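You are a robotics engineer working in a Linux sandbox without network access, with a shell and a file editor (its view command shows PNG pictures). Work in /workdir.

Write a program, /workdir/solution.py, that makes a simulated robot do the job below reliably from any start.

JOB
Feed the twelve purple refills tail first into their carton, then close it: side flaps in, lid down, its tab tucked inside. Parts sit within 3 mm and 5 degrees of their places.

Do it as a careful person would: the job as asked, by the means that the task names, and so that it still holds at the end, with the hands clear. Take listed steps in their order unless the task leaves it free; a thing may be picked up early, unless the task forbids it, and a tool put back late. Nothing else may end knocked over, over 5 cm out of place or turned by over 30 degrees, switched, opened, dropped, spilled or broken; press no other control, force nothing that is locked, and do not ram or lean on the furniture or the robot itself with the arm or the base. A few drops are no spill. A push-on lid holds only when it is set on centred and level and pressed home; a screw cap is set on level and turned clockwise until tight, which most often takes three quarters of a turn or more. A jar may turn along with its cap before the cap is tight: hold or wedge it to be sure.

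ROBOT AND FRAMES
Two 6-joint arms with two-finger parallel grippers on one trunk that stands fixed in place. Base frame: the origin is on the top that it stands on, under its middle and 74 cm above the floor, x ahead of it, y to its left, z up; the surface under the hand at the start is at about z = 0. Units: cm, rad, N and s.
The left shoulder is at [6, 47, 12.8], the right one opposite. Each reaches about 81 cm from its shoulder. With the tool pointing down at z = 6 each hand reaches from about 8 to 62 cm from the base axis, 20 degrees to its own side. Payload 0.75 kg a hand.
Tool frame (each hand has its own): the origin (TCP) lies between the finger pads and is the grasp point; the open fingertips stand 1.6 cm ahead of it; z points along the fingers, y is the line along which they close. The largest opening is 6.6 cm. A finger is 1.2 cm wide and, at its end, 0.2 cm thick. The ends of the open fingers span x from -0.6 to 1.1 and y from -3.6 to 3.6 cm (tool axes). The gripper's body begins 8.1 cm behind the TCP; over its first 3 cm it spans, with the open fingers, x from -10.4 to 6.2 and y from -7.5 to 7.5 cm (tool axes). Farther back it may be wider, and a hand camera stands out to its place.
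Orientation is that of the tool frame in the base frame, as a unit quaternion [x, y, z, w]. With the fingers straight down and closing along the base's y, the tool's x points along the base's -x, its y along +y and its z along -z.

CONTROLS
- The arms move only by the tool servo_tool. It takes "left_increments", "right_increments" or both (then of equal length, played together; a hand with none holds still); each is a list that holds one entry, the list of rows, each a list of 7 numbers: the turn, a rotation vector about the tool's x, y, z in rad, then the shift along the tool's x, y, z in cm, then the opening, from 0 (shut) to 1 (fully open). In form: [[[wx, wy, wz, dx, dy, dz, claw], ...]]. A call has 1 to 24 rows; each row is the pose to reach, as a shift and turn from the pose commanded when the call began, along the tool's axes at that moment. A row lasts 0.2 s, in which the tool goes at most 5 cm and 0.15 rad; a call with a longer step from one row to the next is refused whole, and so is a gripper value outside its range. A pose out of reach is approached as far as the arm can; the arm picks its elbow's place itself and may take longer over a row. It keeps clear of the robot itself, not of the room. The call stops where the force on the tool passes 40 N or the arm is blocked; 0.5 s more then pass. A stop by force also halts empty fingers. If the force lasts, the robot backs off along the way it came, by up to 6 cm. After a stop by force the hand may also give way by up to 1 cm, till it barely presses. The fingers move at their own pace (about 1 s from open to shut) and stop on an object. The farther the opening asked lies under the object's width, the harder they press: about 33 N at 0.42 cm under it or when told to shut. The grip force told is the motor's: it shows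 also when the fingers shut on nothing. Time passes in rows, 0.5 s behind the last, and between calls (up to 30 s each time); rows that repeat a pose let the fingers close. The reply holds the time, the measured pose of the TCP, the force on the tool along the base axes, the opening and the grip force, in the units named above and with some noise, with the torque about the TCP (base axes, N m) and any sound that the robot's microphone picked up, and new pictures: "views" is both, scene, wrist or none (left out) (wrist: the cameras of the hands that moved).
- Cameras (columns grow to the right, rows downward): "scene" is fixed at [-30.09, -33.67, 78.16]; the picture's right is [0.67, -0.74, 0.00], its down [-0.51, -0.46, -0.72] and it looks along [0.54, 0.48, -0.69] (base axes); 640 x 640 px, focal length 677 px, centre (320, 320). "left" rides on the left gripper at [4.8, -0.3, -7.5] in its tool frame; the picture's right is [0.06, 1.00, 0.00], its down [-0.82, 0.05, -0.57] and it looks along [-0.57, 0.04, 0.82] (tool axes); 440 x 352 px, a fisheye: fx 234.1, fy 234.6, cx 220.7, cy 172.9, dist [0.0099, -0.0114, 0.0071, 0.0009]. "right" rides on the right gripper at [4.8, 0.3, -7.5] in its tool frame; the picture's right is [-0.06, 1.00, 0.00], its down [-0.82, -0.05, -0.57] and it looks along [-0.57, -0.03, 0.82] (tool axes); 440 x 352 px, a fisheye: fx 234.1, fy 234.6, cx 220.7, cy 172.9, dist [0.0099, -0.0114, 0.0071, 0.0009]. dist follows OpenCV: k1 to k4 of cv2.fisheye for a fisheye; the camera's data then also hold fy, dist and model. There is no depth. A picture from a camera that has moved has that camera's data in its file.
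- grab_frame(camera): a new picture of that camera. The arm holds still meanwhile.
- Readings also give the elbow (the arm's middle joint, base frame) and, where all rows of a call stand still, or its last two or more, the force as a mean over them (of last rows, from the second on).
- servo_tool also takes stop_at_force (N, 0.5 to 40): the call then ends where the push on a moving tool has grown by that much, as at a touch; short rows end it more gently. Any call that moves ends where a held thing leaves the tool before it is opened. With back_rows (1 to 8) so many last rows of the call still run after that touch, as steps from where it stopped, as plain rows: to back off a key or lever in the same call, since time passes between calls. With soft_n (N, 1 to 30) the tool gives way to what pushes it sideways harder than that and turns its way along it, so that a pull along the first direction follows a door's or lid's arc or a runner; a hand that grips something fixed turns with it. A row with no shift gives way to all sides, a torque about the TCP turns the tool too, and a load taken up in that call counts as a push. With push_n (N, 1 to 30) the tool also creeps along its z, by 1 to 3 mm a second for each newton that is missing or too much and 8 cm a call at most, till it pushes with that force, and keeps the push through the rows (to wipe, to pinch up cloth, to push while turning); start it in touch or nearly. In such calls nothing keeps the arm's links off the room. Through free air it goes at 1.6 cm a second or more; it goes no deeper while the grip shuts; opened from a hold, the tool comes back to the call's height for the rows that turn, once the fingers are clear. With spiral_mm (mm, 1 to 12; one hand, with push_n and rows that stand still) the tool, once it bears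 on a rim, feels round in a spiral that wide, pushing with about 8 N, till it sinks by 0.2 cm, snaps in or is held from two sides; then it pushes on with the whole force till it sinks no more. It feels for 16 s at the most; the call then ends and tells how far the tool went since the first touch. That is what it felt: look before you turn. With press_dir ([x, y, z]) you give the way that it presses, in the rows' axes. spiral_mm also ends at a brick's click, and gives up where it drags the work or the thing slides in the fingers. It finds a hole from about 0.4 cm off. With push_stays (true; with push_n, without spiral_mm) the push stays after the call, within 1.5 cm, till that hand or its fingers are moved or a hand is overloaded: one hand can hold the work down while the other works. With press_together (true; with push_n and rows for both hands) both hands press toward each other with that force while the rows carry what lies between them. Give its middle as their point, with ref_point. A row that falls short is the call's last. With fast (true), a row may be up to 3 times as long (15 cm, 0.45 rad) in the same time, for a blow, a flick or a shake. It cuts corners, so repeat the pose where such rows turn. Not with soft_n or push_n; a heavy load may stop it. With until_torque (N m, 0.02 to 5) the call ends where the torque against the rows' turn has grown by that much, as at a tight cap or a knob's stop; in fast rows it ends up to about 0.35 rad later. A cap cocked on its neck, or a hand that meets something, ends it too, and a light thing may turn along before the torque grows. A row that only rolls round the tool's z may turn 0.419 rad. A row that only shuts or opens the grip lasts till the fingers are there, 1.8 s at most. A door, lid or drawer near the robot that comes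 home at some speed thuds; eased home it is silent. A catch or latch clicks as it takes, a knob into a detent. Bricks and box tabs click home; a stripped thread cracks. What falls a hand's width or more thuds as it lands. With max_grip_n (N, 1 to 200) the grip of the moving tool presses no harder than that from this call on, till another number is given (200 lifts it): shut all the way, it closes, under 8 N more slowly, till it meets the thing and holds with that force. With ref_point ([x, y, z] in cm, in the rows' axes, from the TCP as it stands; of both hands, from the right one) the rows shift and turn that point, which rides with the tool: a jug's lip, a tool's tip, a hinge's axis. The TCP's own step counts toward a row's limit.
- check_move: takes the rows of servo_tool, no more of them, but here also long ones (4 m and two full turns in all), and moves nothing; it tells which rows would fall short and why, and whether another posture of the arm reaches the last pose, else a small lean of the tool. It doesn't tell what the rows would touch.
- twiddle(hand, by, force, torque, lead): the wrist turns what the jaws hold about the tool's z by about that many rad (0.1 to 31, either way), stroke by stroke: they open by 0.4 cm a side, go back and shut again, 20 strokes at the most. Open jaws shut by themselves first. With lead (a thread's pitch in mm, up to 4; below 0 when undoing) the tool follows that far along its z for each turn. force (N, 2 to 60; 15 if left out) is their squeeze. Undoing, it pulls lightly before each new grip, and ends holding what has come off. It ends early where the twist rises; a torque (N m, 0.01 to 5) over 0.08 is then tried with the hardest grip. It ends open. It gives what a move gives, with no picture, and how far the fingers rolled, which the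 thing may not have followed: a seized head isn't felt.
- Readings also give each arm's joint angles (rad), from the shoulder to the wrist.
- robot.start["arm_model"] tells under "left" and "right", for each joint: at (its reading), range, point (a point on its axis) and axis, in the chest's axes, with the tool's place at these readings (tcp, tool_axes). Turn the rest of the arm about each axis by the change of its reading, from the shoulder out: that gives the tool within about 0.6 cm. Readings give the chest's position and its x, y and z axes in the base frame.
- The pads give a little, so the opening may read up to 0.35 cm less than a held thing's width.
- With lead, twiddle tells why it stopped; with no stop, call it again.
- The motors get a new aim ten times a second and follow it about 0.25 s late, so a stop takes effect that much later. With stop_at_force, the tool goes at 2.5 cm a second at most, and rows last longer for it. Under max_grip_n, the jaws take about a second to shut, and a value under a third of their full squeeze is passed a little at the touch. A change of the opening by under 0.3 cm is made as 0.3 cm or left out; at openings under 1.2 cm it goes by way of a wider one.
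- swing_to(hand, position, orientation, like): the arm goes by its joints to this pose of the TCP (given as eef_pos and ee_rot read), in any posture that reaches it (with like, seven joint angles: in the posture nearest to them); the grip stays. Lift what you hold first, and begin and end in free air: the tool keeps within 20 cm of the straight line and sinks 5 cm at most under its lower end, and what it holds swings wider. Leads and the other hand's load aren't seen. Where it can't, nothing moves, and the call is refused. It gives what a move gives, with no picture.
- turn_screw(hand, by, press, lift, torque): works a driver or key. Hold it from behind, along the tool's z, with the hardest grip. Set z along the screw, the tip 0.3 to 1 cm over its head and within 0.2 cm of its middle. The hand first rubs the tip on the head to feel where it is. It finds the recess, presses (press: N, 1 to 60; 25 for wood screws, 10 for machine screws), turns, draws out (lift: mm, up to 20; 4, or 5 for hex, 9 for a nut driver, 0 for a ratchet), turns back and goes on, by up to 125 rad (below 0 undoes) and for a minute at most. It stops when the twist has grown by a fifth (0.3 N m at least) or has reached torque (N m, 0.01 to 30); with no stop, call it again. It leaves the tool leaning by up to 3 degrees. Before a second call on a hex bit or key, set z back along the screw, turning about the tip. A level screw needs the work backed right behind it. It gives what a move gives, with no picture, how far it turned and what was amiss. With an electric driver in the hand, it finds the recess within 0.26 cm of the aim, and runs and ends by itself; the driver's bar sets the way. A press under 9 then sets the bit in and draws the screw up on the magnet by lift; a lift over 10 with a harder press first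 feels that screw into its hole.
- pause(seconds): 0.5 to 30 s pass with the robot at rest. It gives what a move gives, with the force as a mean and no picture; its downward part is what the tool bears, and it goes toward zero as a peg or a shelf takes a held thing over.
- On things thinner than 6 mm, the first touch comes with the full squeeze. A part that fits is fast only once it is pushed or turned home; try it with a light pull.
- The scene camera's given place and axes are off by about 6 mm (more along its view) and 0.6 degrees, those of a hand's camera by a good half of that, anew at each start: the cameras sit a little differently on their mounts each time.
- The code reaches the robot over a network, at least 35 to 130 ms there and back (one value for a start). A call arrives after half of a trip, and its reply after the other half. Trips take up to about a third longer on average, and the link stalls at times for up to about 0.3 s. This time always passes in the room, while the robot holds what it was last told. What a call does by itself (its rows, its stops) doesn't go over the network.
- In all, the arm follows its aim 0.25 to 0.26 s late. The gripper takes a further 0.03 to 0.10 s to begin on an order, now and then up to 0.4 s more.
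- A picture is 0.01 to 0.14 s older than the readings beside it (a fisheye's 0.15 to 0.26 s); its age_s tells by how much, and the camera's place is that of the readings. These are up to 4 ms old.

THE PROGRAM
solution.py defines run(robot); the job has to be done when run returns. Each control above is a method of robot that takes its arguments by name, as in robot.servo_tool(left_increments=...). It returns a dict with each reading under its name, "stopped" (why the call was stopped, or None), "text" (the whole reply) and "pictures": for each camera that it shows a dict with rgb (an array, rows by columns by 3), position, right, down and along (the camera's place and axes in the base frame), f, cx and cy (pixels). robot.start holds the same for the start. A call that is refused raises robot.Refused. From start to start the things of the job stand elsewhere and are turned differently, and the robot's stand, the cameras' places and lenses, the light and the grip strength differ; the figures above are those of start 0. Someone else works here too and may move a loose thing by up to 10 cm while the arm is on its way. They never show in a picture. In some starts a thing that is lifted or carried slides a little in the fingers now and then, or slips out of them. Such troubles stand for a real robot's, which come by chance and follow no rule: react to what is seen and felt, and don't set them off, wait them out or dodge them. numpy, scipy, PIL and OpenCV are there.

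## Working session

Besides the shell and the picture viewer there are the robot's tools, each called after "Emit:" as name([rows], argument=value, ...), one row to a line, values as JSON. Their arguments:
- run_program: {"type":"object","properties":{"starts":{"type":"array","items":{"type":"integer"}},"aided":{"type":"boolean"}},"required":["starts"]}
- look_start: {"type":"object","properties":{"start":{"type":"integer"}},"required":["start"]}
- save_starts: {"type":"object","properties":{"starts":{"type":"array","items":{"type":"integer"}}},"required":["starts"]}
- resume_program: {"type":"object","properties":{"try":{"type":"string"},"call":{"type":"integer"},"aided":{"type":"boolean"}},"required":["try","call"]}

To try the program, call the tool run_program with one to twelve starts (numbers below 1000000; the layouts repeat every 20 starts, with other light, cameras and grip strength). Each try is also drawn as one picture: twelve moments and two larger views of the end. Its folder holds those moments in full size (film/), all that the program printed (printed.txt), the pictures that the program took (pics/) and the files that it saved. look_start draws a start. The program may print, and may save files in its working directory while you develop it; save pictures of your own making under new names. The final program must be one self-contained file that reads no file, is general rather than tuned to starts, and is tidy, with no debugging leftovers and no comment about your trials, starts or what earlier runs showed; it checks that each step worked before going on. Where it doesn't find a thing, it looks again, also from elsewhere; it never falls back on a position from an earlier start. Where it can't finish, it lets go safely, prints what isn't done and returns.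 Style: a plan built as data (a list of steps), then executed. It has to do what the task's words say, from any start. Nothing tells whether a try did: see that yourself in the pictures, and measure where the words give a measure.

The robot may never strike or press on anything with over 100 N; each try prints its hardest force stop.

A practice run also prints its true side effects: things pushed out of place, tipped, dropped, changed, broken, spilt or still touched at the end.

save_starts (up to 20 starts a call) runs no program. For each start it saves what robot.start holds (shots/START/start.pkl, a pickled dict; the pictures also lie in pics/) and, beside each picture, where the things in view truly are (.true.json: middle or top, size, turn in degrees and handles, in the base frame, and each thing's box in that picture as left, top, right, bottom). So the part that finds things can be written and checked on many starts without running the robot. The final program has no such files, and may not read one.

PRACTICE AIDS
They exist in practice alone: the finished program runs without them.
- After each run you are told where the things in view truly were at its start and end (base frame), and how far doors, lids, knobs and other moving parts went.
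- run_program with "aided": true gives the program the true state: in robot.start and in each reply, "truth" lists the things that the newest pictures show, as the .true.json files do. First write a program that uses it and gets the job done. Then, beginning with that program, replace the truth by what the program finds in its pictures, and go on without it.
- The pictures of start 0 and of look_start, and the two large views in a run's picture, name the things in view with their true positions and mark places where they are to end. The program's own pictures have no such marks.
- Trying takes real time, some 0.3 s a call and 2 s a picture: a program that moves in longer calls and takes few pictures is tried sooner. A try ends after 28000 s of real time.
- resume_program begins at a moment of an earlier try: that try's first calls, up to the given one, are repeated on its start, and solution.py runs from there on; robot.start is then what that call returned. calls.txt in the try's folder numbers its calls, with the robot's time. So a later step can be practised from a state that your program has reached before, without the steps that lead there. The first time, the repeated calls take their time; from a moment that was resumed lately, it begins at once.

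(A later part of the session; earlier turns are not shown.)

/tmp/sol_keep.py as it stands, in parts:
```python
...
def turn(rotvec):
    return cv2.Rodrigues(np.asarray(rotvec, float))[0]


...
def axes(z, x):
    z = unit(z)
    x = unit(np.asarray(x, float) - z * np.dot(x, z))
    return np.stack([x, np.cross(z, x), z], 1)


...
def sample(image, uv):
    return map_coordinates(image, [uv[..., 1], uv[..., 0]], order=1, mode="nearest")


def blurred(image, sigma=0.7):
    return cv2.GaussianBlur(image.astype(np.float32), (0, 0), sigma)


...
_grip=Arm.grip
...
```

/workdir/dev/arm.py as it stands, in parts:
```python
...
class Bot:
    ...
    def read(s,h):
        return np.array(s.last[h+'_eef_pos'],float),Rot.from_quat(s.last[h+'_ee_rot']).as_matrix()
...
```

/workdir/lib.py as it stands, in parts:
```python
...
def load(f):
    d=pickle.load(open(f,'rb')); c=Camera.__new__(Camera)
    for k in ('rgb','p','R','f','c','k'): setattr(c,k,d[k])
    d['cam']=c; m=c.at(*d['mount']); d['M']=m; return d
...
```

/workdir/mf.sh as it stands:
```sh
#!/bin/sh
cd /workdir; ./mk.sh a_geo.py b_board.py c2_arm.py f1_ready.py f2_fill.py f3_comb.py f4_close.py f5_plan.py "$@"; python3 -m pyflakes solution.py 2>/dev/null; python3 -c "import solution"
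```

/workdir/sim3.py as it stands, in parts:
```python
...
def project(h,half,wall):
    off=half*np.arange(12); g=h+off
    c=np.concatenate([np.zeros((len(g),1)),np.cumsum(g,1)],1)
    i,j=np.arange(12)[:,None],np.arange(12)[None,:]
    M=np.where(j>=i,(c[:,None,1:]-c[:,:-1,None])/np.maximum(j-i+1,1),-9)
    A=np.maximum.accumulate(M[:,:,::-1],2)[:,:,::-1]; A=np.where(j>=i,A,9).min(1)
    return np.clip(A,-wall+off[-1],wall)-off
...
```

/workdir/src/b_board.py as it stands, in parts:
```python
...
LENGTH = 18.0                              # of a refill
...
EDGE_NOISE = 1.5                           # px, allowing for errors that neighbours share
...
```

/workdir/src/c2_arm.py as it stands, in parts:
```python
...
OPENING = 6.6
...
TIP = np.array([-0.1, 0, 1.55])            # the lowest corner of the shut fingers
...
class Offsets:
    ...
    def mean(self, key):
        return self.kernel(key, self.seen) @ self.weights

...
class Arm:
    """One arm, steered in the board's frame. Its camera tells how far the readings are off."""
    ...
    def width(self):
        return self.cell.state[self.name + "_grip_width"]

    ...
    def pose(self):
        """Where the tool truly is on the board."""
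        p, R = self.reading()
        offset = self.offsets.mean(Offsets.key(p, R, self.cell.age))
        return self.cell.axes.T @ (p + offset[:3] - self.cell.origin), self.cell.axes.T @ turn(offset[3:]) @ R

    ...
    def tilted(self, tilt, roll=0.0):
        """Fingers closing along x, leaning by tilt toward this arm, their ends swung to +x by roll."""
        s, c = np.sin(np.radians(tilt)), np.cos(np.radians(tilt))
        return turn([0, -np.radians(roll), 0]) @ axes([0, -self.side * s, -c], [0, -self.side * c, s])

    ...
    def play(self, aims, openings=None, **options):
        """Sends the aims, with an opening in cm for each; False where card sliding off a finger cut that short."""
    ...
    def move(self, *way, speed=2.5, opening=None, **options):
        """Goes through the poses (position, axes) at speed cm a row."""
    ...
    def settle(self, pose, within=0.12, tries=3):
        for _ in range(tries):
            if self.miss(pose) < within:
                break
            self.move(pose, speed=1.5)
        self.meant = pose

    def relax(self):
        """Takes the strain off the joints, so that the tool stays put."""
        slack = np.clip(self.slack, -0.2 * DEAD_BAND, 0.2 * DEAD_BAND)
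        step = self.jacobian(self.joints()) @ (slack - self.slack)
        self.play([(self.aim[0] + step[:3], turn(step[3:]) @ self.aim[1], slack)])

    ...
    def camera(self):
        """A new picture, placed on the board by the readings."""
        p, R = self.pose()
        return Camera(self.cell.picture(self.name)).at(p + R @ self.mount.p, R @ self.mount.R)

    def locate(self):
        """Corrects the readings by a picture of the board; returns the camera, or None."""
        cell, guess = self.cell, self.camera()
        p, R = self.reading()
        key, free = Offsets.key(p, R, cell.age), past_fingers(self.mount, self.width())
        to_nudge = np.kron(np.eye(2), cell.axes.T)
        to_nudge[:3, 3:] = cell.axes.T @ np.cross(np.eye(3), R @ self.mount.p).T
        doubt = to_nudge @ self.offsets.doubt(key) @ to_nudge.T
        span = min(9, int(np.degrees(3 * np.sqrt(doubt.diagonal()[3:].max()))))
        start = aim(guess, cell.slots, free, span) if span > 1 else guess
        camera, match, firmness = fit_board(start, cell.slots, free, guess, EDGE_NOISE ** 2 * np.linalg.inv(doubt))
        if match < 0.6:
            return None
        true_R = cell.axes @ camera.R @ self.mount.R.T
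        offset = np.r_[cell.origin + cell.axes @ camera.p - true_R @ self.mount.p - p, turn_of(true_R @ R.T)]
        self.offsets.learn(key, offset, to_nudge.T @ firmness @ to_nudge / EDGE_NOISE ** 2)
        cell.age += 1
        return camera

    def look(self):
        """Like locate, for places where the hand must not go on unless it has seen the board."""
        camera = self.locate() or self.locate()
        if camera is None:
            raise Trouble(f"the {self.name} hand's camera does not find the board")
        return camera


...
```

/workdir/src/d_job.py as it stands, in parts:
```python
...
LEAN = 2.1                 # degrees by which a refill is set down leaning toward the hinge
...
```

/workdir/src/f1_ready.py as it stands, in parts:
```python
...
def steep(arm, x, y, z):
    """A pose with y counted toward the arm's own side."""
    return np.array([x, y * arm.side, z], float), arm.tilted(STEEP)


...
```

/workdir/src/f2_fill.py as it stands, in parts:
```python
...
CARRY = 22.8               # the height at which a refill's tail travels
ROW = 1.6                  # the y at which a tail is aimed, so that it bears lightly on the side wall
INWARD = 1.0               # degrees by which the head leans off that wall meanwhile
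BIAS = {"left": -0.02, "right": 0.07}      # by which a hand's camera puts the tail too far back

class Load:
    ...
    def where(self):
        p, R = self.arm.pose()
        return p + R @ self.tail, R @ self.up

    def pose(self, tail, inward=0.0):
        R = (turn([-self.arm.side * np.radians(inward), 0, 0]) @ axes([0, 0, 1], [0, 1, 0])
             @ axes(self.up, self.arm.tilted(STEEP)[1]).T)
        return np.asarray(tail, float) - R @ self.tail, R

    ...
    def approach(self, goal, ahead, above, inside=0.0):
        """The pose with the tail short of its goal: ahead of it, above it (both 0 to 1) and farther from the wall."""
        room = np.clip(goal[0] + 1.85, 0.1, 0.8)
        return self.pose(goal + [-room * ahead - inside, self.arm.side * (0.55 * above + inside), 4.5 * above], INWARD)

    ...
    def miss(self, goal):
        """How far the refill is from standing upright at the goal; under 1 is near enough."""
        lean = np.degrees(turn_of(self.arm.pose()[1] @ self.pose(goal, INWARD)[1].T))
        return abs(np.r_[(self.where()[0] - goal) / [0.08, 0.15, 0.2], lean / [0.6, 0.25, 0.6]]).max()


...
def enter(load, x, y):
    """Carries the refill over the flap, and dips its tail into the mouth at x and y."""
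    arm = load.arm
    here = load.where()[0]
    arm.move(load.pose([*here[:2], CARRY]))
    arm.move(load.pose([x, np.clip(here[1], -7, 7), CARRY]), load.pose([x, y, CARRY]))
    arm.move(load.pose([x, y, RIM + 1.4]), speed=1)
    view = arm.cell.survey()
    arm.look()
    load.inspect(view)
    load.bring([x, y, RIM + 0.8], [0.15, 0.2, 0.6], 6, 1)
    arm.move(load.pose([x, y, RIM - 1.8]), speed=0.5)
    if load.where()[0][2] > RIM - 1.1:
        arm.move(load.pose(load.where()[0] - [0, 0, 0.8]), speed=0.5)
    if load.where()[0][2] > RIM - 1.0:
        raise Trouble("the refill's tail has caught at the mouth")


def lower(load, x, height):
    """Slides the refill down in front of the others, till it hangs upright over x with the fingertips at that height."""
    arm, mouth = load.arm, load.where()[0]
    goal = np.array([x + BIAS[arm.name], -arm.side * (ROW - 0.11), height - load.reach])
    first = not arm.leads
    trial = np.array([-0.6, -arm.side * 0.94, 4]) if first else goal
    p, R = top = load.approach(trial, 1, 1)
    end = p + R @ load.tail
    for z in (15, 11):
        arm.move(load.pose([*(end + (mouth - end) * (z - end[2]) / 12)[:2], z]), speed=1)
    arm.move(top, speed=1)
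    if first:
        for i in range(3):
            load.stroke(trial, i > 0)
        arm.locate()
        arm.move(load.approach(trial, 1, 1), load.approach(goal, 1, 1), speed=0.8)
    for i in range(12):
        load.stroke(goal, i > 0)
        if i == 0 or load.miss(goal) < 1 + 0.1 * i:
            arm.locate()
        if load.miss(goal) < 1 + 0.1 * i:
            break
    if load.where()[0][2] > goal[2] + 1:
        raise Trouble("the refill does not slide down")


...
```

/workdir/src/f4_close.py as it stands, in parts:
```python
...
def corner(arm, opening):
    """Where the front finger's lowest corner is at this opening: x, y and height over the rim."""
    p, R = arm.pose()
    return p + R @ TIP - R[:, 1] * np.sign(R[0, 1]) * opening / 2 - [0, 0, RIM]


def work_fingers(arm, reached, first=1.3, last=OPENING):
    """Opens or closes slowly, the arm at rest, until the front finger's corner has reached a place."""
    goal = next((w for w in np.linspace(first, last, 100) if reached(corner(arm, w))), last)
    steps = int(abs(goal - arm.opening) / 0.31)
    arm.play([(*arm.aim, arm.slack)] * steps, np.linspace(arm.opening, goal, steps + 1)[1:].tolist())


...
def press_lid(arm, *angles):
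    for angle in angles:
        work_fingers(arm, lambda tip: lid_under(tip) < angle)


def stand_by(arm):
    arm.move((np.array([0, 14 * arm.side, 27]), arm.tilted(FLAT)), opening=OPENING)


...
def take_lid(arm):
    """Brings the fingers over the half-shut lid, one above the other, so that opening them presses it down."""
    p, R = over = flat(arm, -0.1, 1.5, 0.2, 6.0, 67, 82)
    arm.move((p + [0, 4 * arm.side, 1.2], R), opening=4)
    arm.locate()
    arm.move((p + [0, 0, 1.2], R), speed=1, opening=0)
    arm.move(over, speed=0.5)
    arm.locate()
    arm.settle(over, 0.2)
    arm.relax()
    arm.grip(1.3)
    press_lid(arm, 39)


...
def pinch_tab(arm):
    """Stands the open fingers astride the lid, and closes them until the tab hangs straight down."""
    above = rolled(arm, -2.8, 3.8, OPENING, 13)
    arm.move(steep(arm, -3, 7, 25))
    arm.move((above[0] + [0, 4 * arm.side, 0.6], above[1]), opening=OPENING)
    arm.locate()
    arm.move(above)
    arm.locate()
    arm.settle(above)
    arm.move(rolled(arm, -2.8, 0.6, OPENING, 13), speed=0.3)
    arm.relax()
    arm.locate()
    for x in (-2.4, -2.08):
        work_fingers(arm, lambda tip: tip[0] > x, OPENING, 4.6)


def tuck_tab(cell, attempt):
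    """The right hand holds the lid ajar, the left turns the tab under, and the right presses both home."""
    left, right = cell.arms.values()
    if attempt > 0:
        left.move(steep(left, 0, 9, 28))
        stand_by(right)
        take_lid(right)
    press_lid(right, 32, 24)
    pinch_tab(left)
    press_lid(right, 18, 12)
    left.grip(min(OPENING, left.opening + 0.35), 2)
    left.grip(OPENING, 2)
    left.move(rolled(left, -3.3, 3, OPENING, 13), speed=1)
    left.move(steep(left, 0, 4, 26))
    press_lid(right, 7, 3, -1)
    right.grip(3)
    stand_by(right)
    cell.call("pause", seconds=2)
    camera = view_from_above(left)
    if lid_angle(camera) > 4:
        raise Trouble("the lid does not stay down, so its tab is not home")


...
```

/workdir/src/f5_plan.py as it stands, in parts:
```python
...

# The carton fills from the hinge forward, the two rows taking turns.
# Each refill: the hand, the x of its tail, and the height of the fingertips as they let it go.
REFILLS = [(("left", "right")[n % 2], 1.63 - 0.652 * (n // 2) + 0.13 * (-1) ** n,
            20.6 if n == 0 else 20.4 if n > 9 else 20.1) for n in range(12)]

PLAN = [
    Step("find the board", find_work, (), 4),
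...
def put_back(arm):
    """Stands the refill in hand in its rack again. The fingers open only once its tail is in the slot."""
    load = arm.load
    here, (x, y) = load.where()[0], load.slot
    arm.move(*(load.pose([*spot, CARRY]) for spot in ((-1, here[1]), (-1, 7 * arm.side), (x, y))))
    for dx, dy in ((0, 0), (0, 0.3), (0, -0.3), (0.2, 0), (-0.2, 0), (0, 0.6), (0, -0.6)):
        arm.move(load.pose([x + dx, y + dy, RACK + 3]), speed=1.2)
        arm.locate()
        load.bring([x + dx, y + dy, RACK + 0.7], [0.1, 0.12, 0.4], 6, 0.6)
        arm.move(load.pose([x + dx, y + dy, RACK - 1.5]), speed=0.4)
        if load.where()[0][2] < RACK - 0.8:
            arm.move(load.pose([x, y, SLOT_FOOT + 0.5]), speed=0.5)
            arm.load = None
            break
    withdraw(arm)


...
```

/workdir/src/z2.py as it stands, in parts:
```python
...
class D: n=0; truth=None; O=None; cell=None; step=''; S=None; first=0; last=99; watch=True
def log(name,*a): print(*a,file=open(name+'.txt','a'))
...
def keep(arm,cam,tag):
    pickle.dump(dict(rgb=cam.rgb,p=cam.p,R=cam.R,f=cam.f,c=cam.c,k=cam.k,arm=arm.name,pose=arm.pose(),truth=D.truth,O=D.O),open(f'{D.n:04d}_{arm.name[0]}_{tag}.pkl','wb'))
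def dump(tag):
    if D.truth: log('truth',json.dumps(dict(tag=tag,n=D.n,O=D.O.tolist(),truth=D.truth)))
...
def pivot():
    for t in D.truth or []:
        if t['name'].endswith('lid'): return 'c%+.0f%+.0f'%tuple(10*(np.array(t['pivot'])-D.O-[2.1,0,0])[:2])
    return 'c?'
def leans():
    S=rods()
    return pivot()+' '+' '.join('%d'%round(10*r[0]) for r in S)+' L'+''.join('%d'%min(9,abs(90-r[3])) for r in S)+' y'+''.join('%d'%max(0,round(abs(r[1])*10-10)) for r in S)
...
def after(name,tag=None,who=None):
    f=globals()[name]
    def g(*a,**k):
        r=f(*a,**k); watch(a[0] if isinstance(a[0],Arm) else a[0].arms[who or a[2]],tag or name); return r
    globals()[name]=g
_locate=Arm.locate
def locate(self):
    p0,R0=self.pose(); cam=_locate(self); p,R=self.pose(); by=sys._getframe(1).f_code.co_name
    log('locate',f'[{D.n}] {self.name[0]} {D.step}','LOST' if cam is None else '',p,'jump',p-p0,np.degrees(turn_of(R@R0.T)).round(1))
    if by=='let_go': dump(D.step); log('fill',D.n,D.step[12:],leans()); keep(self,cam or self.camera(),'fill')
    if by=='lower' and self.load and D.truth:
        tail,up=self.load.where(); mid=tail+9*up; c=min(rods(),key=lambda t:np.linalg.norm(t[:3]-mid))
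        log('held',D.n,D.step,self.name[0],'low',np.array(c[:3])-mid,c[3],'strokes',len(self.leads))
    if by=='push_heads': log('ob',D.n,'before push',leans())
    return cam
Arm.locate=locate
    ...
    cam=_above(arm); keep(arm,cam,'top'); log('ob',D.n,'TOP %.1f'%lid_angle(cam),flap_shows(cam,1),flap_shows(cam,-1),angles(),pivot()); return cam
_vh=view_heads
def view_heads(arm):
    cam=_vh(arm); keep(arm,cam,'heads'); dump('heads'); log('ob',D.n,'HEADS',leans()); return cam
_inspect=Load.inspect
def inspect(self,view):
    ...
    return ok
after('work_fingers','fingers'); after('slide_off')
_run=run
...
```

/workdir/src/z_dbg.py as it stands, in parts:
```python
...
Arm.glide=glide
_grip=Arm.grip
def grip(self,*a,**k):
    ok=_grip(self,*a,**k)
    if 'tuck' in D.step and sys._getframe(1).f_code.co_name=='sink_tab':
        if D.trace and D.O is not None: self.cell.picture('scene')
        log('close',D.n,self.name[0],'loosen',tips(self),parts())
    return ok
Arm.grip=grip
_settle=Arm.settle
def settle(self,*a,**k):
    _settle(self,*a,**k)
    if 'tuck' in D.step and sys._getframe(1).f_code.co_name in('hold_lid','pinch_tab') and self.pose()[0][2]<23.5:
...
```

```bash
cd /workdir; python3 - <<'E'
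import re
s=open('src/f2_fill.py').read()
s=s.replace('''ROW = 1.6                  # the y''','''ROW = 1.49                 # the y''').replace('-arm.side * (ROW - 0.11)','-arm.side * ROW')
s=s.replace('''BIAS = {"left": -0.02, "right": 0.07} ''','''LEAN = 1.8                 # and toward the hinge, so that it cannot tip forward
BIAS = {"left": 0.01, "right": 0.16}  ''')
s=s.replace('''    def pose(self, tail, inward=0.0):
        R = (turn([-self.arm.side * np.radians(inward), 0, 0]) @ axes([0, 0, 1], [0, 1, 0])
''','''    def pose(self, tail, leaning=False):
        R = (turn(np.radians([-self.arm.side * INWARD, LEAN, 0]) * leaning) @ axes([0, 0, 1], [0, 1, 0])
''').replace('4.5 * above], INWARD)','4.5 * above], True)').replace('self.pose(goal, INWARD)','self.pose(goal, True)')
s=s.replace('''    """Carries the refill over the flap, and dips its tail into the mouth at x and y."""
    arm = load.arm
    here = load.where()[0]
    arm.move(load.pose([*here[:2], CARRY]))
    arm.move(load.pose([x, np.clip(here[1], -7, 7), CARRY]), load.pose([x, y, CARRY]))
''','''    """Carries the refill round the flap, and dips its tail into the mouth at x and y."""
    arm = load.arm
    here = load.where()[0]
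    arm.move(load.pose([*here[:2], CARRY]))
    around = [(-3.8, 7 * arm.side), (-3.8, y)] if abs(here[1]) > 4 else []
    arm.move(*(load.pose([*spot, CARRY]) for spot in around + [(x, y)]))
''')
open('src/f2_fill.py','w').write(s)
s=open('src/f5_plan.py').read()
a=s.index('# The carton fills'); b=s.index('PLAN = [')
s=s[:a]+'''# The carton fills from the hinge forward, the two rows taking turns.
# Each refill: the hand, the x of its tail, and the height of the fingertips as they let it go.
REFILLS = [(("left", "right")[n % 2], x, 20.6 if n < 2 else 20.4 if n > 9 else 20.1) for n, x in enumerate(TAILS)]

'''+s[b:]
s=s.replace("((-1, here[1]), (-1, 7 * arm.side), (x, y))","((-3.8, here[1]), (-3.8, 7 * arm.side), (x, y))")
open('src/f5_plan.py','w').write(s)
s=open('src/c2_arm.py').read()
s=s.replace('''    def locate(self):
        """Corrects the readings by a picture of the board; returns the camera, or None."""''','''    def locate(self, noise=EDGE_NOISE):
        """Corrects the readings by a picture of the board; returns the camera, or None."""''').replace("guess, EDGE_NOISE ** 2 * np","guess, noise ** 2 * np").replace("to_nudge / EDGE_NOISE ** 2","to_nudge / noise ** 2")
open('src/c2_arm.py','w').write(s)
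s=open('src/f4_close.py').read()
s=s.replace('''    arm.move((p + [0, 4 * arm.side, 1.2], R), opening=4)
    arm.locate()
''','''    arm.move((p + [0, 4 * arm.side, 1.2], R), opening=4)
    arm.locate(noise=0.6)          # little of the board shows from here, so what does must count for more
''').replace('''    arm.locate()
    arm.settle(over, 0.2)
    arm.relax()
    arm.grip(1.3)
    press_lid(arm, 39)
''','''    arm.locate(noise=0.6)
    arm.settle(over, 0.2)
    arm.relax()
    arm.grip(1.3)
    arm.locate(noise=0.6)
''').replace("press_lid(right, 32, 24)","press_lid(right, 38, 29)").replace("press_lid(right, 18, 12)","press_lid(right, 20, 12)")
s=s.replace('''    for x in (-2.4, -2.08):
        work_fingers(arm, lambda tip: tip[0] > x, OPENING, 4.6)
''','''    work_fingers(arm, lambda tip: tip[0] > -2.4, OPENING, 4.6)
    excess = corner(arm, 4.8)[2] - 0.4
    if excess > 0.12:
        p, R = arm.pose()
        arm.move((p - [0, 0, excess], R), speed=0.2)
        arm.relax()
    work_fingers(arm, lambda tip: tip[0] > -2.06, OPENING, 4.6)
''').replace('''    press_lid(right, 7, 3, -1)
    right.grip(3)
''','''    press_home(right)
''').replace('''def stand_by(arm):''','''def press_home(arm):
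    """Opens the fingers step by step until the lower one sinks no more, and lifts it off."""
    heights = [corner(arm, arm.width())[2]]
    while arm.opening < OPENING - 0.3 and (len(heights) < 3 or heights[-3] - heights[-1] > 0.1):
        arm.grip(arm.opening + 0.3, 2)
        heights.append(corner(arm, arm.width())[2])
    arm.grip(3)


def stand_by(arm):''')
open('src/f4_close.py','w').write(s)
s=open('src/z2.py').read()
s=s.replace("def locate(self):\n    p0,R0=self.pose(); cam=_locate(self);","def locate(self,**k):\n    p0,R0=self.pose(); cam=_locate(self,**k);")
a=s.index('_vh=view_heads'); b=s.index('_inspect=')
s=s[:a]+'''_fh=find_heads
def true_heads(side):
    R=[(t['centre'][0]-D.O[0],-9*abs(np.cos(np.radians(t['tilt'])))*np.cos(np.radians(t['yaw']))) for t in D.truth or [] if t['name']=='purple ink refill' and 0<(t['centre'][1]-D.O[1])*side<4]
    return np.array([a+b for a,b in sorted(R,reverse=True)])
def find_heads(arm):
    h=_fh(arm); dump('heads'); log('ob',D.n,arm.name[0],'HEADS',h.round(1),'true',true_heads(-arm.side).round(1),leans()); return h
_ph=push_head
def push_head(arm,a,b):
    log('ob',D.n,arm.name[0],'  push %.2f -> %.2f'%(a,b)); _ph(arm,a,b)
'''+s[b:]
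s=s.replace("    if by=='push_heads': log('ob',D.n,'before push',leans())\n","    if by=='look' and sys._getframe(2).f_code.co_name=='find_heads' and cam: keep(self,cam,'heads')\n")
s=s.replace("after('slide_off')","after('slide_off'); after('press_home')")
s+='''_grip=Arm.grip
def grip(self,*a,**k):
    _grip(self,*a,**k)
    if sys._getframe(1).f_code.co_name=='push_head': pass
Arm.grip=grip
_slide=slide_finger
def slide_finger(arm,x):
    a=face(arm); _slide(arm,x)
    if a[2]<19.7 and D.truth:
        arm.camera(); log('ob',D.n,'    slid',a,face(arm),true_heads(-arm.side).round(1),pivot())
'''
open('src/z2.py','w').write(s)
E
cat > src/f3_comb.py <<'E'
# ---------------------------------------------------------------- standing the refills up

HEAD = 19.5                # the height of a standing refill's top
TIPS_AT = 0.45             # a head farther than this from over its tail has tipped
# The x of the tails, the two rows taking turns. The first two rest against the back wall.
TAILS = [1.42, 1.35, 1.0, 0.9, 0.38, 0.28, -0.28, -0.38, -0.93, -1.03, -1.58, -1.68]


def seam_scores(camera, side, heads, tail):
    """How well a pale seam shows against the dark side wall, for each x that its head may have."""
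    image = np.log(blurred(camera.rgb, 0.5).mean(2) + 6)
    down = np.linspace(0.2, 1.6, 10)
    x = heads[:, None] + (tail - heads[:, None]) * down / LENGTH
    ahead, seam, behind = (np.mean([sample(image, camera.project(np.stack(np.broadcast_arrays(
        x + dx, side * y, HEAD - down), -1))) for y in (2.25, 2.4)], axis=(0, 2)) for dx in (-0.16, 0, 0.16))
    return seam - (ahead + behind) / 2 + 0.6 * np.minimum(seam - np.percentile(seam, 5) - 0.3, 0)


def row_tails(arm):
    return np.array(TAILS[arm.side < 0::2])


def find_heads(arm):
    """The x of the heads in the row across from the arm. A seam seen edge on fades, so it takes two views."""
    cameras = []
    for x in (0, -1.2):
        arm.move(steep(arm, x, 1.2, 24.5), opening=4.6)
        cameras.append(arm.look())
    x, tails = np.arange(-2.16, 2.17, 0.04), row_tails(arm)
    scores = [np.mean([seam_scores(camera, -arm.side, x, tail) for camera in cameras], 0) for tail in tails]
    gap, total, trail = x[:, None] - x, scores[0], []
    for r in range(1, len(tails)):
        unpropped = (gap > 0.65) & ((x > tails[r] + TIPS_AT) | (x[:, None] < tails[r - 1] - TIPS_AT))
        options = total[:, None] - 9 * (gap < 0.27) - 0.1 * unpropped
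        trail.append(options.argmax(0))
        total = options.max(0) + scores[r]
    path = [total.argmax()]
    for best in reversed(trail):
        path.insert(0, best[path[0]])
    return x[path]


def face(arm):
    """The lowest corner of the back finger's inner face."""
    p, R = arm.pose()
    return p + R @ TIP + [arm.width() / 2, 0, 0]


def slide_finger(arm, x):
    """Brings the back finger's face to x by the opening alone."""
    goal = np.clip(arm.opening + 2 * (x - face(arm)[0]), 1.3, OPENING)
    steps = int(abs(goal - arm.opening) / 0.3)
    arm.play([(*arm.aim, arm.slack)] * steps, np.linspace(arm.opening, goal, steps + 1)[1:].tolist())


def push_head(arm, start, goal):
    """Sets the back fingertip on a head and slides it to the goal; the heads beyond it go along.

    The front finger stays outside the carton.
    """
    opening, R = 5.0 + np.clip(start - goal, -1.2, 1.1), arm.tilted(32)
    high, over, low = ((np.array([start - opening / 2, -0.9 * arm.side, z]) - R @ TIP, R) for z in (22.5, 20.6, 19.8))
    arm.move(high, over, speed=1, opening=opening - 0.45)
    arm.locate()
    slide_finger(arm, start)
    arm.move(low, speed=0.3)
    arm.settle(low, 0.1, 2)
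    for _ in range(2):
        p, R = arm.pose()
        if face(arm)[2] > HEAD + 0.05:
            arm.move((p + [start, 0, HEAD - 0.3] - face(arm) * [1, 0, 1], R), speed=0.2)
    arm.relax()
    slide_finger(arm, goal)
    p, R = arm.pose()
    arm.move((p + [0, 0, 0.8], R), speed=0.15)
    arm.move((p + [0, 0, 3.5], R), speed=1)


def stand_row(arm):
    """Rights the row across from the arm, two refills at a time; True where it stood already."""
    tails, tried = row_tails(arm), []
    for _ in range(9):
        heads = find_heads(arm)
        back, forward = (np.flatnonzero(way * (heads - tails) > TIPS_AT) for way in (1, -1))
        if len(forward) and forward[0] < 5:
            way, pushed = 1, min(forward[0] + 1, 4)
        elif len(back) and back[-1] > 0:
            way, pushed = -1, max(back[-1] - 1, 1)
        else:
            return not tried
        beyond = 0.12 * tried.count((way, pushed)) - 0.03
        tried.append((way, pushed))
        grasp = 0.03 if way < 0 else 0.17          # from the head to the face
        push_head(arm, heads[pushed] - grasp, tails[pushed] + way * beyond - grasp * (way > 0))
    return False


def stand_up(cell, attempt):
    """Stands the leaning refills upright, until neither hand sees one that has tipped."""
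    stood = 0
    for arm in [*cell.arms.values()] * 3:
        arm.move(steep(arm, -0.5, 4, 28), opening=4.6)
        stood = stood + 1 if stand_row(arm) else 1
        arm.move(steep(arm, -0.5, 2, 28), steep(arm, 0, 13, 27))
        if stood == 2:
            return


E
sed -i 's/^    stand_by(right)\n\n\ndef fold/XX/' src/f4_close.py; ./mf.sh z2.py
```

```text
(no output)
```

```bash
cd /workdir; python3 - <<'E'
s=open('src/f3_comb.py').read()
a=s.index("    high, over, low ="); b=s.index("    for _ in range(2):\n        p, R = arm.pose()\n        if face")
s=s[:a]+'''    high, over, low = ((np.array([start - opening / 2, -0.9 * arm.side, z]) - R @ TIP, R) for z in (22.5, 21, 19.95))
    arm.move(high, over, speed=1, opening=opening - 0.5)
    arm.settle(over, 0.2, 2)
    arm.move(low, speed=0.25)
    arm.locate()
    slide_finger(arm, start)
'''+s[b:]
s=s.replace("    slide_finger(arm, goal)\n","    slide_finger(arm, goal + np.clip(face(arm)[0] - start, -0.1, 0.05))\n")
open('src/f3_comb.py','w').write(s)
E
./mf.sh z2.py
```

```text
(no output)
```

Emit:
run_program(starts=[1384,6000,6042,6063,6085,6176], aided=true)

```text
start 1384: the program ran to its end; ended at 993 s after 733 calls; force stops 0; side effects: none; picture: runs/145_start1384/film.png
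truly, at the start (base frame, cm): purple ink refill middle [14.8, 14.0, 10.3], turned -180.0 degrees; purple ink refill middle [22.8, 14.0, 10.3], turned -180.0 degrees; purple ink refill middle [14.8, 18.5, 10.3], turned -180.0 degrees; purple ink refill middle [22.8, 18.5, 10.3], turned -180.0 degrees; purple ink refill middle [14.8, 23.0, 10.3], turned -180.0 degrees; purple ink refill middle [22.8, 23.0, 10.3], turned -180.0 degrees; purple ink refill middle [14.8, -13.0, 10.3], turned -180.0 degrees; purple ink refill middle [22.8, -13.0, 10.3], turned -180.0 degrees; purple ink refill middle [14.8, -17.5, 10.3], turned -180.0 degrees; purple ink refill middle [22.8, -17.5, 10.3], turned -180.0 degrees; purple ink refill middle [14.8, -22.0, 10.3], turned -180.0 degrees; purple ink refill middle [22.8, -22.0, 10.3], turned -180.0 degrees; purple ink carton tuck tab middle [23.4, 0.5, 24.1], turned to 12.0 degrees (shut 100.0, open 0.0); purple ink carton lid middle [22.0, 0.5, 21.7], turned to 122.0 degrees (shut 0.0, open 150.0); purple ink carton right flap middle [19.0, -2.7, 21.0], turned to 118.0 degrees (shut 0.0, open 140.0); purple ink carton left flap middle [18.9, 3.6, 21.1], turned to 112.0 degrees (shut 0.0, open 140.0)
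truly, at the end (base frame, cm): purple ink carton right flap middle [18.9, -1.1, 20.2], turned to 1.4 degrees (shut 0.0, open 140.0); purple ink carton lid middle [18.9, 0.5, 20.3], turned to 0.0 degrees (shut 0.0, open 150.0); purple ink carton tuck tab middle [16.6, 0.6, 19.7], turned to 83.0 degrees (shut 100.0, open 0.0); purple ink refill carton middle [18.8, 0.5, 10.7], turned -91.0 degrees; refill packing board middle [18.8, 0.5, 3.5], turned -90.0 degrees; refill carton leaflet middle [44.8, 9.9, 13.3], turned -85.0 degrees; practice cloth middle [31.0, -53.8, 1.5], its own corners [[22.3, -47.1, 2.0], [20.3, -60.6, 0.2], [38.8, -59.4, 1.2], [40.8, -49.1, 0.1]], 31% lying open
truly, parts that move: purple ink carton tuck tab turns from 100 (shut) to 0 (open) degrees: 12 at the start, 11.9 to 96 on the way, 83 at the end; purple ink carton lid turns from 0 (shut) to 150 (open) degrees: 122 at the start, -0 to 132 on the way, 0 at the end; purple ink carton right flap turns from 0 (shut) to 140 (open) degrees: 118 at the start, 1.4 to 118.3 on the way, 1.4 at the end; purple ink carton left flap turns from 0 (shut) to 140 (open) degrees: 112 at the start, 1.4 to 126.8 on the way, 1.4 at the end
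feed refill 7: the refill's tail has caught at the mouth
feed refill 7: the refill's tail has caught at the mouth
feed refill 7: the refill's tail has caught at the mouth
feed refill 7: the refill has swung in the fingers
feed refill 8: the refill's tail has caught at the mouth
feed refill 10: the refill's tail has caught at the mouth
feed refill 10: the refill's tail has caught at the mouth
feed refill 10: the refill's tail has caught at the mouth
Done: twelve refills are in the carton, and it is closed.
lef1 lid0 rig1 tuc83

start 6000: the program ran to its end; ended at 500 s after 385 calls; force stops 0; side effects: dozen refill is still touched; picture: runs/145_start6000/film.png
truly, at the start (base frame, cm): purple ink refill middle [14.8, 14.0, 10.3], turned -180.0 degrees; purple ink refill middle [22.8, 14.0, 10.3], turned -180.0 degrees; purple ink refill middle [14.8, 18.5, 10.3], turned -180.0 degrees; purple ink refill middle [22.8, 18.5, 10.3], turned -180.0 degrees; purple ink refill middle [14.8, 23.0, 10.3], turned -180.0 degrees; purple ink refill middle [22.8, 23.0, 10.3], turned -180.0 degrees; purple ink refill middle [14.8, -13.0, 10.3], turned -180.0 degrees; purple ink refill middle [22.8, -13.0, 10.3], turned -180.0 degrees; purple ink refill middle [14.8, -17.5, 10.3], turned -180.0 degrees; purple ink refill middle [22.8, -17.5, 10.3], turned -180.0 degrees; purple ink refill middle [14.8, -22.0, 10.3], turned -180.0 degrees; purple ink refill middle [22.8, -22.0, 10.3], turned -180.0 degrees; purple ink carton tuck tab middle [23.4, 0.5, 24.1], turned to 12.0 degrees (shut 100.0, open 0.0); purple ink carton right flap middle [19.0, -2.7, 21.0], turned to 118.0 degrees (shut 0.0, open 140.0); purple ink carton lid middle [22.0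, 0.5, 21.7], turned to 122.0 degrees (shut 0.0, open 150.0); purple ink carton left flap middle [18.9, 3.6, 21.1], turned to 112.0 degrees (shut 0.0, open 140.0)
truly, at the end (base frame, cm): purple ink refill middle [14.8, 14.0, 10.3], turned 178.0 degrees; purple ink refill middle [22.8, 14.0, 10.3], turned 177.0 degrees; purple ink refill middle [20.2, -0.7, 10.5], turned -179.0 degrees; purple ink refill middle [19.5, -0.7, 10.5], turned -177.0 degrees; purple ink refill middle [17.6, -0.7, 10.5], turned 19.0 degrees; purple ink refill middle [16.9, -0.7, 10.5], turned 21.0 degrees; purple ink refill middle [14.8, -13.0, 10.3], turned 179.0 degrees; purple ink refill middle [22.8, -13.0, 10.3], turned 179.0 degrees; purple ink refill middle [19.9, 1.6, 10.5], turned 172.0 degrees; purple ink refill middle [22.7, -18.8, 30.4], turned -92.0 degrees; purple ink refill middle [17.7, 1.8, 10.5], turned 19.0 degrees; purple ink refill middle [17.0, 1.8, 10.5], turned 19.0 degrees; purple ink carton left flap middle [19.0, 3.6, 21.1], turned to 112.1 degrees (shut 0.0, open 140.0); purple ink carton right flap middle [19.0, -2.6, 21.0], turned to 118.1 degrees (shut 0.0, open 140.0); purple ink carton tuck tab middle [24.0, 0.5, 23.8], turned to 12.0 degrees (shut 100.0, open 0.0); purple ink carton lid middle [22.3, 0.5, 21.5], turned to 128.9 degrees (shut 0.0, open 150.0)
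truly, parts that move: purple ink carton tuck tab turns from 100 (shut) to 0 (open) degrees: 12 at the start, 12 to 12 on the way, 12 at the end; purple ink carton right flap turns from 0 (shut) to 140 (open) degrees: 118 at the start, 118 to 118.1 on the way, 118.1 at the end; purple ink carton lid turns from 0 (shut) to 150 (open) degrees: 122 at the start, 121.9 to 136.2 on the way, 128.9 at the end; purple ink carton left flap turns from 0 (shut) to 140 (open) degrees: 112 at the start, 112 to 112.1 on the way, 112.1 at the end
feed refill 6: the refill's tail has caught at the mouth
feed refill 6: the refill's tail has caught at the mouth
feed refill 6: the refill's tail has caught at the mouth
feed refill 8: the refill's tail has caught at the mouth
feed refill 8: the refill's tail has caught at the mouth
feed refill 8: the refill's tail has caught at the mouth
feed refill 8: the refill's tail has caught at the mouth
feed refill 8: the refill's tail has caught at the mouth
feed refill 8: the refill has swung in the fingers
Not done: feed refill 8; feed refill 9; feed refill 10; feed refill 11; feed refill 12; crease the tab; stand the refills upright; fold in the right flap; fold in the left flap; bring the lid down; tuck in the tab; clear the hands
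lef112 lid129 rig118 tuc12

start 6042: the program ran to its end; ended at 988 s after 765 calls; force stops 0; side effects: none; picture: runs/145_start6042/film.png
truly, at the start (base frame, cm): purple ink refill middle [14.8, 14.0, 10.3], turned -180.0 degrees; purple ink refill middle [22.8, 14.0, 10.3], turned -180.0 degrees; purple ink refill middle [14.8, 18.5, 10.3], turned -180.0 degrees; purple ink refill middle [22.8, 18.5, 10.3], turned -180.0 degrees; purple ink refill middle [14.8, 23.0, 10.3], turned -180.0 degrees; purple ink refill middle [22.8, 23.0, 10.3], turned -180.0 degrees; purple ink refill middle [14.8, -13.0, 10.3], turned -180.0 degrees; purple ink refill middle [22.8, -13.0, 10.3], turned -180.0 degrees; purple ink refill middle [14.8, -17.5, 10.3], turned -180.0 degrees; purple ink refill middle [22.8, -17.5, 10.3], turned -180.0 degrees; purple ink refill middle [14.8, -22.0, 10.3], turned -180.0 degrees; purple ink refill middle [22.8, -22.0, 10.3], turned -180.0 degrees; purple ink carton tuck tab middle [23.4, 0.5, 24.1], turned to 12.0 degrees (shut 100.0, open 0.0); purple ink carton right flap middle [19.0, -2.7, 21.0], turned to 118.0 degrees (shut 0.0, open 140.0); purple ink carton left flap middle [18.9, 3.6, 21.1], turned to 112.0 degrees (shut 0.0, open 140.0); purple ink carton lid middle [22.0, 0.5, 21.7], turned to 122.0 degrees (shut 0.0, open 150.0)
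truly, at the end (base frame, cm): purple ink carton right flap middle [18.9, -1.1, 20.2], turned to 1.4 degrees (shut 0.0, open 140.0); purple ink carton lid middle [18.9, 0.6, 20.3], turned to 0.0 degrees (shut 0.0, open 150.0); purple ink carton tuck tab middle [16.6, 0.6, 19.7], turned to 83.0 degrees (shut 100.0, open 0.0); purple ink refill carton middle [18.8, 0.6, 10.7], turned -90.0 degrees; refill packing board middle [18.8, 0.5, 3.5], turned -90.0 degrees; refill carton leaflet middle [45.5, 10.9, 13.3], turned -95.0 degrees; practice cloth middle [31.0, -53.8, 1.5], its own corners [[22.3, -47.1, 2.0], [20.3, -60.6, 0.2], [38.8, -59.4, 1.2], [40.8, -49.1, 0.1]], 31% lying open
truly, parts that move: purple ink carton tuck tab turns from 100 (shut) to 0 (open) degrees: 12 at the start, 12 to 100 on the way, 83 at the end; purple ink carton right flap turns from 0 (shut) to 140 (open) degrees: 118 at the start, 1.4 to 118.2 on the way, 1.4 at the end; purple ink carton left flap turns from 0 (shut) to 140 (open) degrees: 112 at the start, -0 to 112.2 on the way, 1.4 at the end; purple ink carton lid turns from 0 (shut) to 150 (open) degrees: 122 at the start, -0 to 131.2 on the way, 0 at the end
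feed refill 8: the refill's tail has caught at the mouth
feed refill 8: the refill's tail has caught at the mouth
feed refill 10: the refill's tail has caught at the mouth
feed refill 10: the refill's tail has caught at the mouth
feed refill 10: the refill's tail has caught at the mouth
Done: twelve refills are in the carton, and it is closed.
lef1 lid0 rig1 tuc83

start 6063: the program ran to its end; ended at 908 s after 729 calls; force stops 0; side effects: none; picture: runs/145_start6063/film.png
truly, at the start (base frame, cm): purple ink refill middle [14.8, 14.0, 10.3], turned -180.0 degrees; purple ink refill middle [22.8, 14.0, 10.3], turned -180.0 degrees; purple ink refill middle [14.8, 18.5, 10.3], turned -180.0 degrees; purple ink refill middle [22.8, 18.5, 10.3], turned -180.0 degrees; purple ink refill middle [14.8, 23.0, 10.3], turned -180.0 degrees; purple ink refill middle [22.8, 23.0, 10.3], turned -180.0 degrees; purple ink refill middle [14.8, -13.0, 10.3], turned -180.0 degrees; purple ink refill middle [22.8, -13.0, 10.3], turned -180.0 degrees; purple ink refill middle [14.8, -17.5, 10.3], turned -180.0 degrees; purple ink refill middle [22.8, -17.5, 10.3], turned -180.0 degrees; purple ink refill middle [14.8, -22.0, 10.3], turned -180.0 degrees; purple ink refill middle [22.8, -22.0, 10.3], turned -180.0 degrees; purple ink carton tuck tab middle [23.4, 0.5, 24.1], turned to 12.0 degrees (shut 100.0, open 0.0); purple ink carton right flap middle [19.0, -2.7, 21.0], turned to 118.0 degrees (shut 0.0, open 140.0); purple ink carton lid middle [22.0, 0.5, 21.7], turned to 122.0 degrees (shut 0.0, open 150.0); purple ink carton left flap middle [18.9, 3.6, 21.1], turned to 112.0 degrees (shut 0.0, open 140.0)
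truly, at the end (base frame, cm): purple ink carton right flap middle [18.9, -1.1, 20.2], turned to 1.4 degrees (shut 0.0, open 140.0); purple ink carton lid middle [18.9, 0.5, 20.3], turned to 0.0 degrees (shut 0.0, open 150.0); purple ink carton tuck tab middle [16.7, 0.6, 19.7], turned to 83.0 degrees (shut 100.0, open 0.0); purple ink refill carton middle [18.8, 0.6, 10.7], turned -91.0 degrees; refill packing board middle [18.8, 0.5, 3.5], turned -90.0 degrees; refill carton leaflet middle [45.6, -6.7, 13.3], turned -87.0 degrees; practice cloth middle [31.0, -53.8, 1.5], its own corners [[22.3, -47.1, 2.0], [20.3, -60.6, 0.2], [38.8, -59.4, 1.2], [40.8, -49.1, 0.1]], 31% lying open
truly, parts that move: purple ink carton tuck tab turns from 100 (shut) to 0 (open) degrees: 12 at the start, 12 to 100 on the way, 83 at the end; purple ink carton right flap turns from 0 (shut) to 140 (open) degrees: 118 at the start, 1.4 to 118.2 on the way, 1.4 at the end; purple ink carton lid turns from 0 (shut) to 150 (open) degrees: 122 at the start, 0 to 129.9 on the way, 0 at the end; purple ink carton left flap turns from 0 (shut) to 140 (open) degrees: 112 at the start, 1.4 to 112.1 on the way, 1.4 at the end
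feed refill 7: the refill's tail has caught at the mouth
feed refill 7: the refill's tail has caught at the mouth
feed refill 7: the refill's tail has caught at the mouth
Done: twelve refills are in the carton, and it is closed.
lef1 lid0 rig1 tuc83

start 6085: the program ran to its end; ended at 1341 s after 1120 calls; force stops 0; side effects: none; picture: runs/145_start6085/film.png
truly, at the start (base frame, cm): purple ink refill middle [14.8, 14.0, 10.3], turned -180.0 degrees; purple ink refill middle [22.8, 14.0, 10.3], turned -180.0 degrees; purple ink refill middle [14.8, 18.5, 10.3], turned -180.0 degrees; purple ink refill middle [22.8, 18.5, 10.3], turned -180.0 degrees; purple ink refill middle [14.8, 23.0, 10.3], turned -180.0 degrees; purple ink refill middle [22.8, 23.0, 10.3], turned -180.0 degrees; purple ink refill middle [14.8, -13.0, 10.3], turned -180.0 degrees; purple ink refill middle [22.8, -13.0, 10.3], turned -180.0 degrees; purple ink refill middle [14.8, -17.5, 10.3], turned -180.0 degrees; purple ink refill middle [22.8, -17.5, 10.3], turned -180.0 degrees; purple ink refill middle [14.8, -22.0, 10.3], turned -180.0 degrees; purple ink refill middle [22.8, -22.0, 10.3], turned -180.0 degrees; purple ink carton tuck tab middle [23.4, 0.5, 24.1], turned to 12.0 degrees (shut 100.0, open 0.0); purple ink carton lid middle [22.0, 0.5, 21.7], turned to 122.0 degrees (shut 0.0, open 150.0); purple ink carton left flap middle [18.9, 3.6, 21.1], turned to 112.0 degrees (shut 0.0, open 140.0); purple ink carton right flap middle [19.0, -2.7, 21.0], turned to 118.0 degrees (shut 0.0, open 140.0)
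truly, at the end (base frame, cm): purple ink carton right flap middle [18.9, -1.1, 20.2], turned to 1.4 degrees (shut 0.0, open 140.0); purple ink carton left flap middle [19.0, 2.2, 20.2], turned to 1.4 degrees (shut 0.0, open 140.0); purple ink carton lid middle [18.9, 0.5, 20.3], turned to 0.0 degrees (shut 0.0, open 150.0); purple ink carton tuck tab middle [16.7, 0.6, 19.7], turned to 83.0 degrees (shut 100.0, open 0.0); purple ink refill carton middle [18.8, 0.5, 10.7], turned -91.0 degrees; refill packing board middle [18.8, 0.5, 3.5], turned -90.0 degrees; refill carton leaflet middle [41.4, -0.7, 13.3], turned -94.0 degrees; practice cloth middle [31.0, -53.8, 1.5], its own corners [[22.3, -47.1, 2.0], [20.3, -60.6, 0.2], [38.8, -59.4, 1.2], [40.8, -49.1, 0.1]], 31% lying open
truly, parts that move: purple ink carton tuck tab turns from 100 (shut) to 0 (open) degrees: 12 at the start, 12 to 99.2 on the way, 83 at the end; purple ink carton lid turns from 0 (shut) to 150 (open) degrees: 122 at the start, -0 to 129 on the way, 0 at the end; purple ink carton left flap turns from 0 (shut) to 140 (open) degrees: 112 at the start, 0.5 to 112.2 on the way, 1.4 at the end; purple ink carton right flap turns from 0 (shut) to 140 (open) degrees: 118 at the start, 1.4 to 118.3 on the way, 1.4 at the end
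feed refill 9: the refill's tail has caught at the mouth
feed refill 10: the refill's tail has caught at the mouth
feed refill 10: the refill's tail has caught at the mouth
feed refill 10: the refill's tail has caught at the mouth
feed refill 10: the refill's tail has caught at the mouth
feed refill 10: the refill's tail has caught at the mouth
feed refill 12: the refill's tail has caught at the mouth
tuck in the tab: the lid does not stay down, so its tab is not home
Done: twelve refills are in the carton, and it is closed.
lid0 rig1 tuc83

start 6176: the program ran to its end; ended at 331 s after 237 calls; force stops 0; side effects: none; picture: runs/145_start6176/film.png
truly, at the start (base frame, cm): purple ink refill middle [14.8, 19.0, 10.3], turned 180.0 degrees; purple ink refill middle [22.8, 19.0, 10.3], turned 180.0 degrees; purple ink refill middle [14.8, 23.5, 10.3], turned 180.0 degrees; purple ink refill middle [22.8, 23.5, 10.3], turned 180.0 degrees; purple ink refill middle [14.8, 28.0, 10.3], turned 180.0 degrees; purple ink refill middle [22.8, 28.0, 10.3], turned 180.0 degrees; purple ink refill middle [14.8, -8.0, 10.3], turned 180.0 degrees; purple ink refill middle [22.8, -8.0, 10.3], turned 180.0 degrees; purple ink refill middle [14.8, -12.5, 10.3], turned 180.0 degrees; purple ink refill middle [22.8, -12.5, 10.3], turned 180.0 degrees; purple ink refill middle [14.8, -17.0, 10.3], turned 180.0 degrees; purple ink refill middle [22.8, -17.0, 10.3], turned 180.0 degrees; purple ink carton tuck tab middle [23.4, 5.5, 24.1], turned to 12.0 degrees (shut 100.0, open 0.0); purple ink carton left flap middle [19.0, 8.6, 21.1], turned to 112.0 degrees (shut 0.0, open 140.0); purple ink carton lid middle [22.0, 5.5, 21.7], turned to 122.0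 degrees (shut 0.0, open 150.0); purple ink carton right flap middle [19.0, 2.3, 21.0], turned to 118.0 degrees (shut 0.0, open 140.0)
truly, at the end (base frame, cm): purple ink refill middle [14.8, 19.0, 10.3], turned 177.0 degrees; purple ink refill middle [22.8, 19.0, 10.3], turned 177.0 degrees; purple ink refill middle [14.8, 23.5, 10.3], turned 177.0 degrees; purple ink refill middle [22.8, 23.5, 10.3], turned 177.0 degrees; purple ink refill middle [20.3, 4.2, 10.5], turned 171.0 degrees; purple ink refill middle [18.0, 4.2, 10.4], turned 2.0 degrees; purple ink refill middle [14.8, -8.0, 10.3], turned 177.0 degrees; purple ink refill middle [23.1, -8.0, 10.3], turned 180.0 degrees; purple ink refill middle [14.8, -12.5, 10.3], turned 177.0 degrees; purple ink refill middle [23.0, -12.5, 10.3], turned -180.0 degrees; purple ink refill middle [18.4, 6.5, 10.4], turned -3.0 degrees; purple ink refill middle [18.3, -10.5, 1.1], turned 87.0 degrees; purple ink carton right flap middle [18.9, 2.3, 21.0], turned to 118.8 degrees (shut 0.0, open 140.0); purple ink carton left flap middle [18.9, 8.5, 21.1], turned to 112.0 degrees (shut 0.0, open 140.0); purple ink carton tuck tab middle [23.7, 5.5, 23.9], turned to 12.0 degrees (shut 100.0, open 0.0); purple ink carton lid middle [22.1, 5.5, 21.6], turned to 126.6 degrees (shut 0.0, open 150.0)
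truly, parts that move: purple ink carton tuck tab turns from 100 (shut) to 0 (open) degrees: 12 at the start, 12 to 12 on the way, 12 at the end; purple ink carton left flap turns from 0 (shut) to 140 (open) degrees: 112 at the start, 112 to 112 on the way, 112 at the end; purple ink carton lid turns from 0 (shut) to 150 (open) degrees: 122 at the start, 121.9 to 129.1 on the way, 126.6 at the end; purple ink carton right flap turns from 0 (shut) to 140 (open) degrees: 118 at the start, 118 to 118.8 on the way, 118.8 at the end
feed refill 4: row 1 steps farther than a row can; nothing moved
feed refill 4: row 1 steps farther than a row can; nothing moved
feed refill 4: row 1 steps farther than a row can; nothing moved
feed refill 4: row 1 steps farther than a row can; nothing moved
feed refill 4: row 1 steps farther than a row can; nothing moved
feed refill 4: row 1 steps farther than a row can; nothing moved
Not done: feed refill 4; feed refill 5; feed refill 6; feed refill 7; feed refill 8; feed refill 9; feed refill 10; feed refill 11; feed refill 12; crease the tab; stand the refills upright; fold in the right flap; fold in the left flap; bring the lid down; tuck in the tab; clear the hands
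lef112 lid127 rig119 tuc12
```

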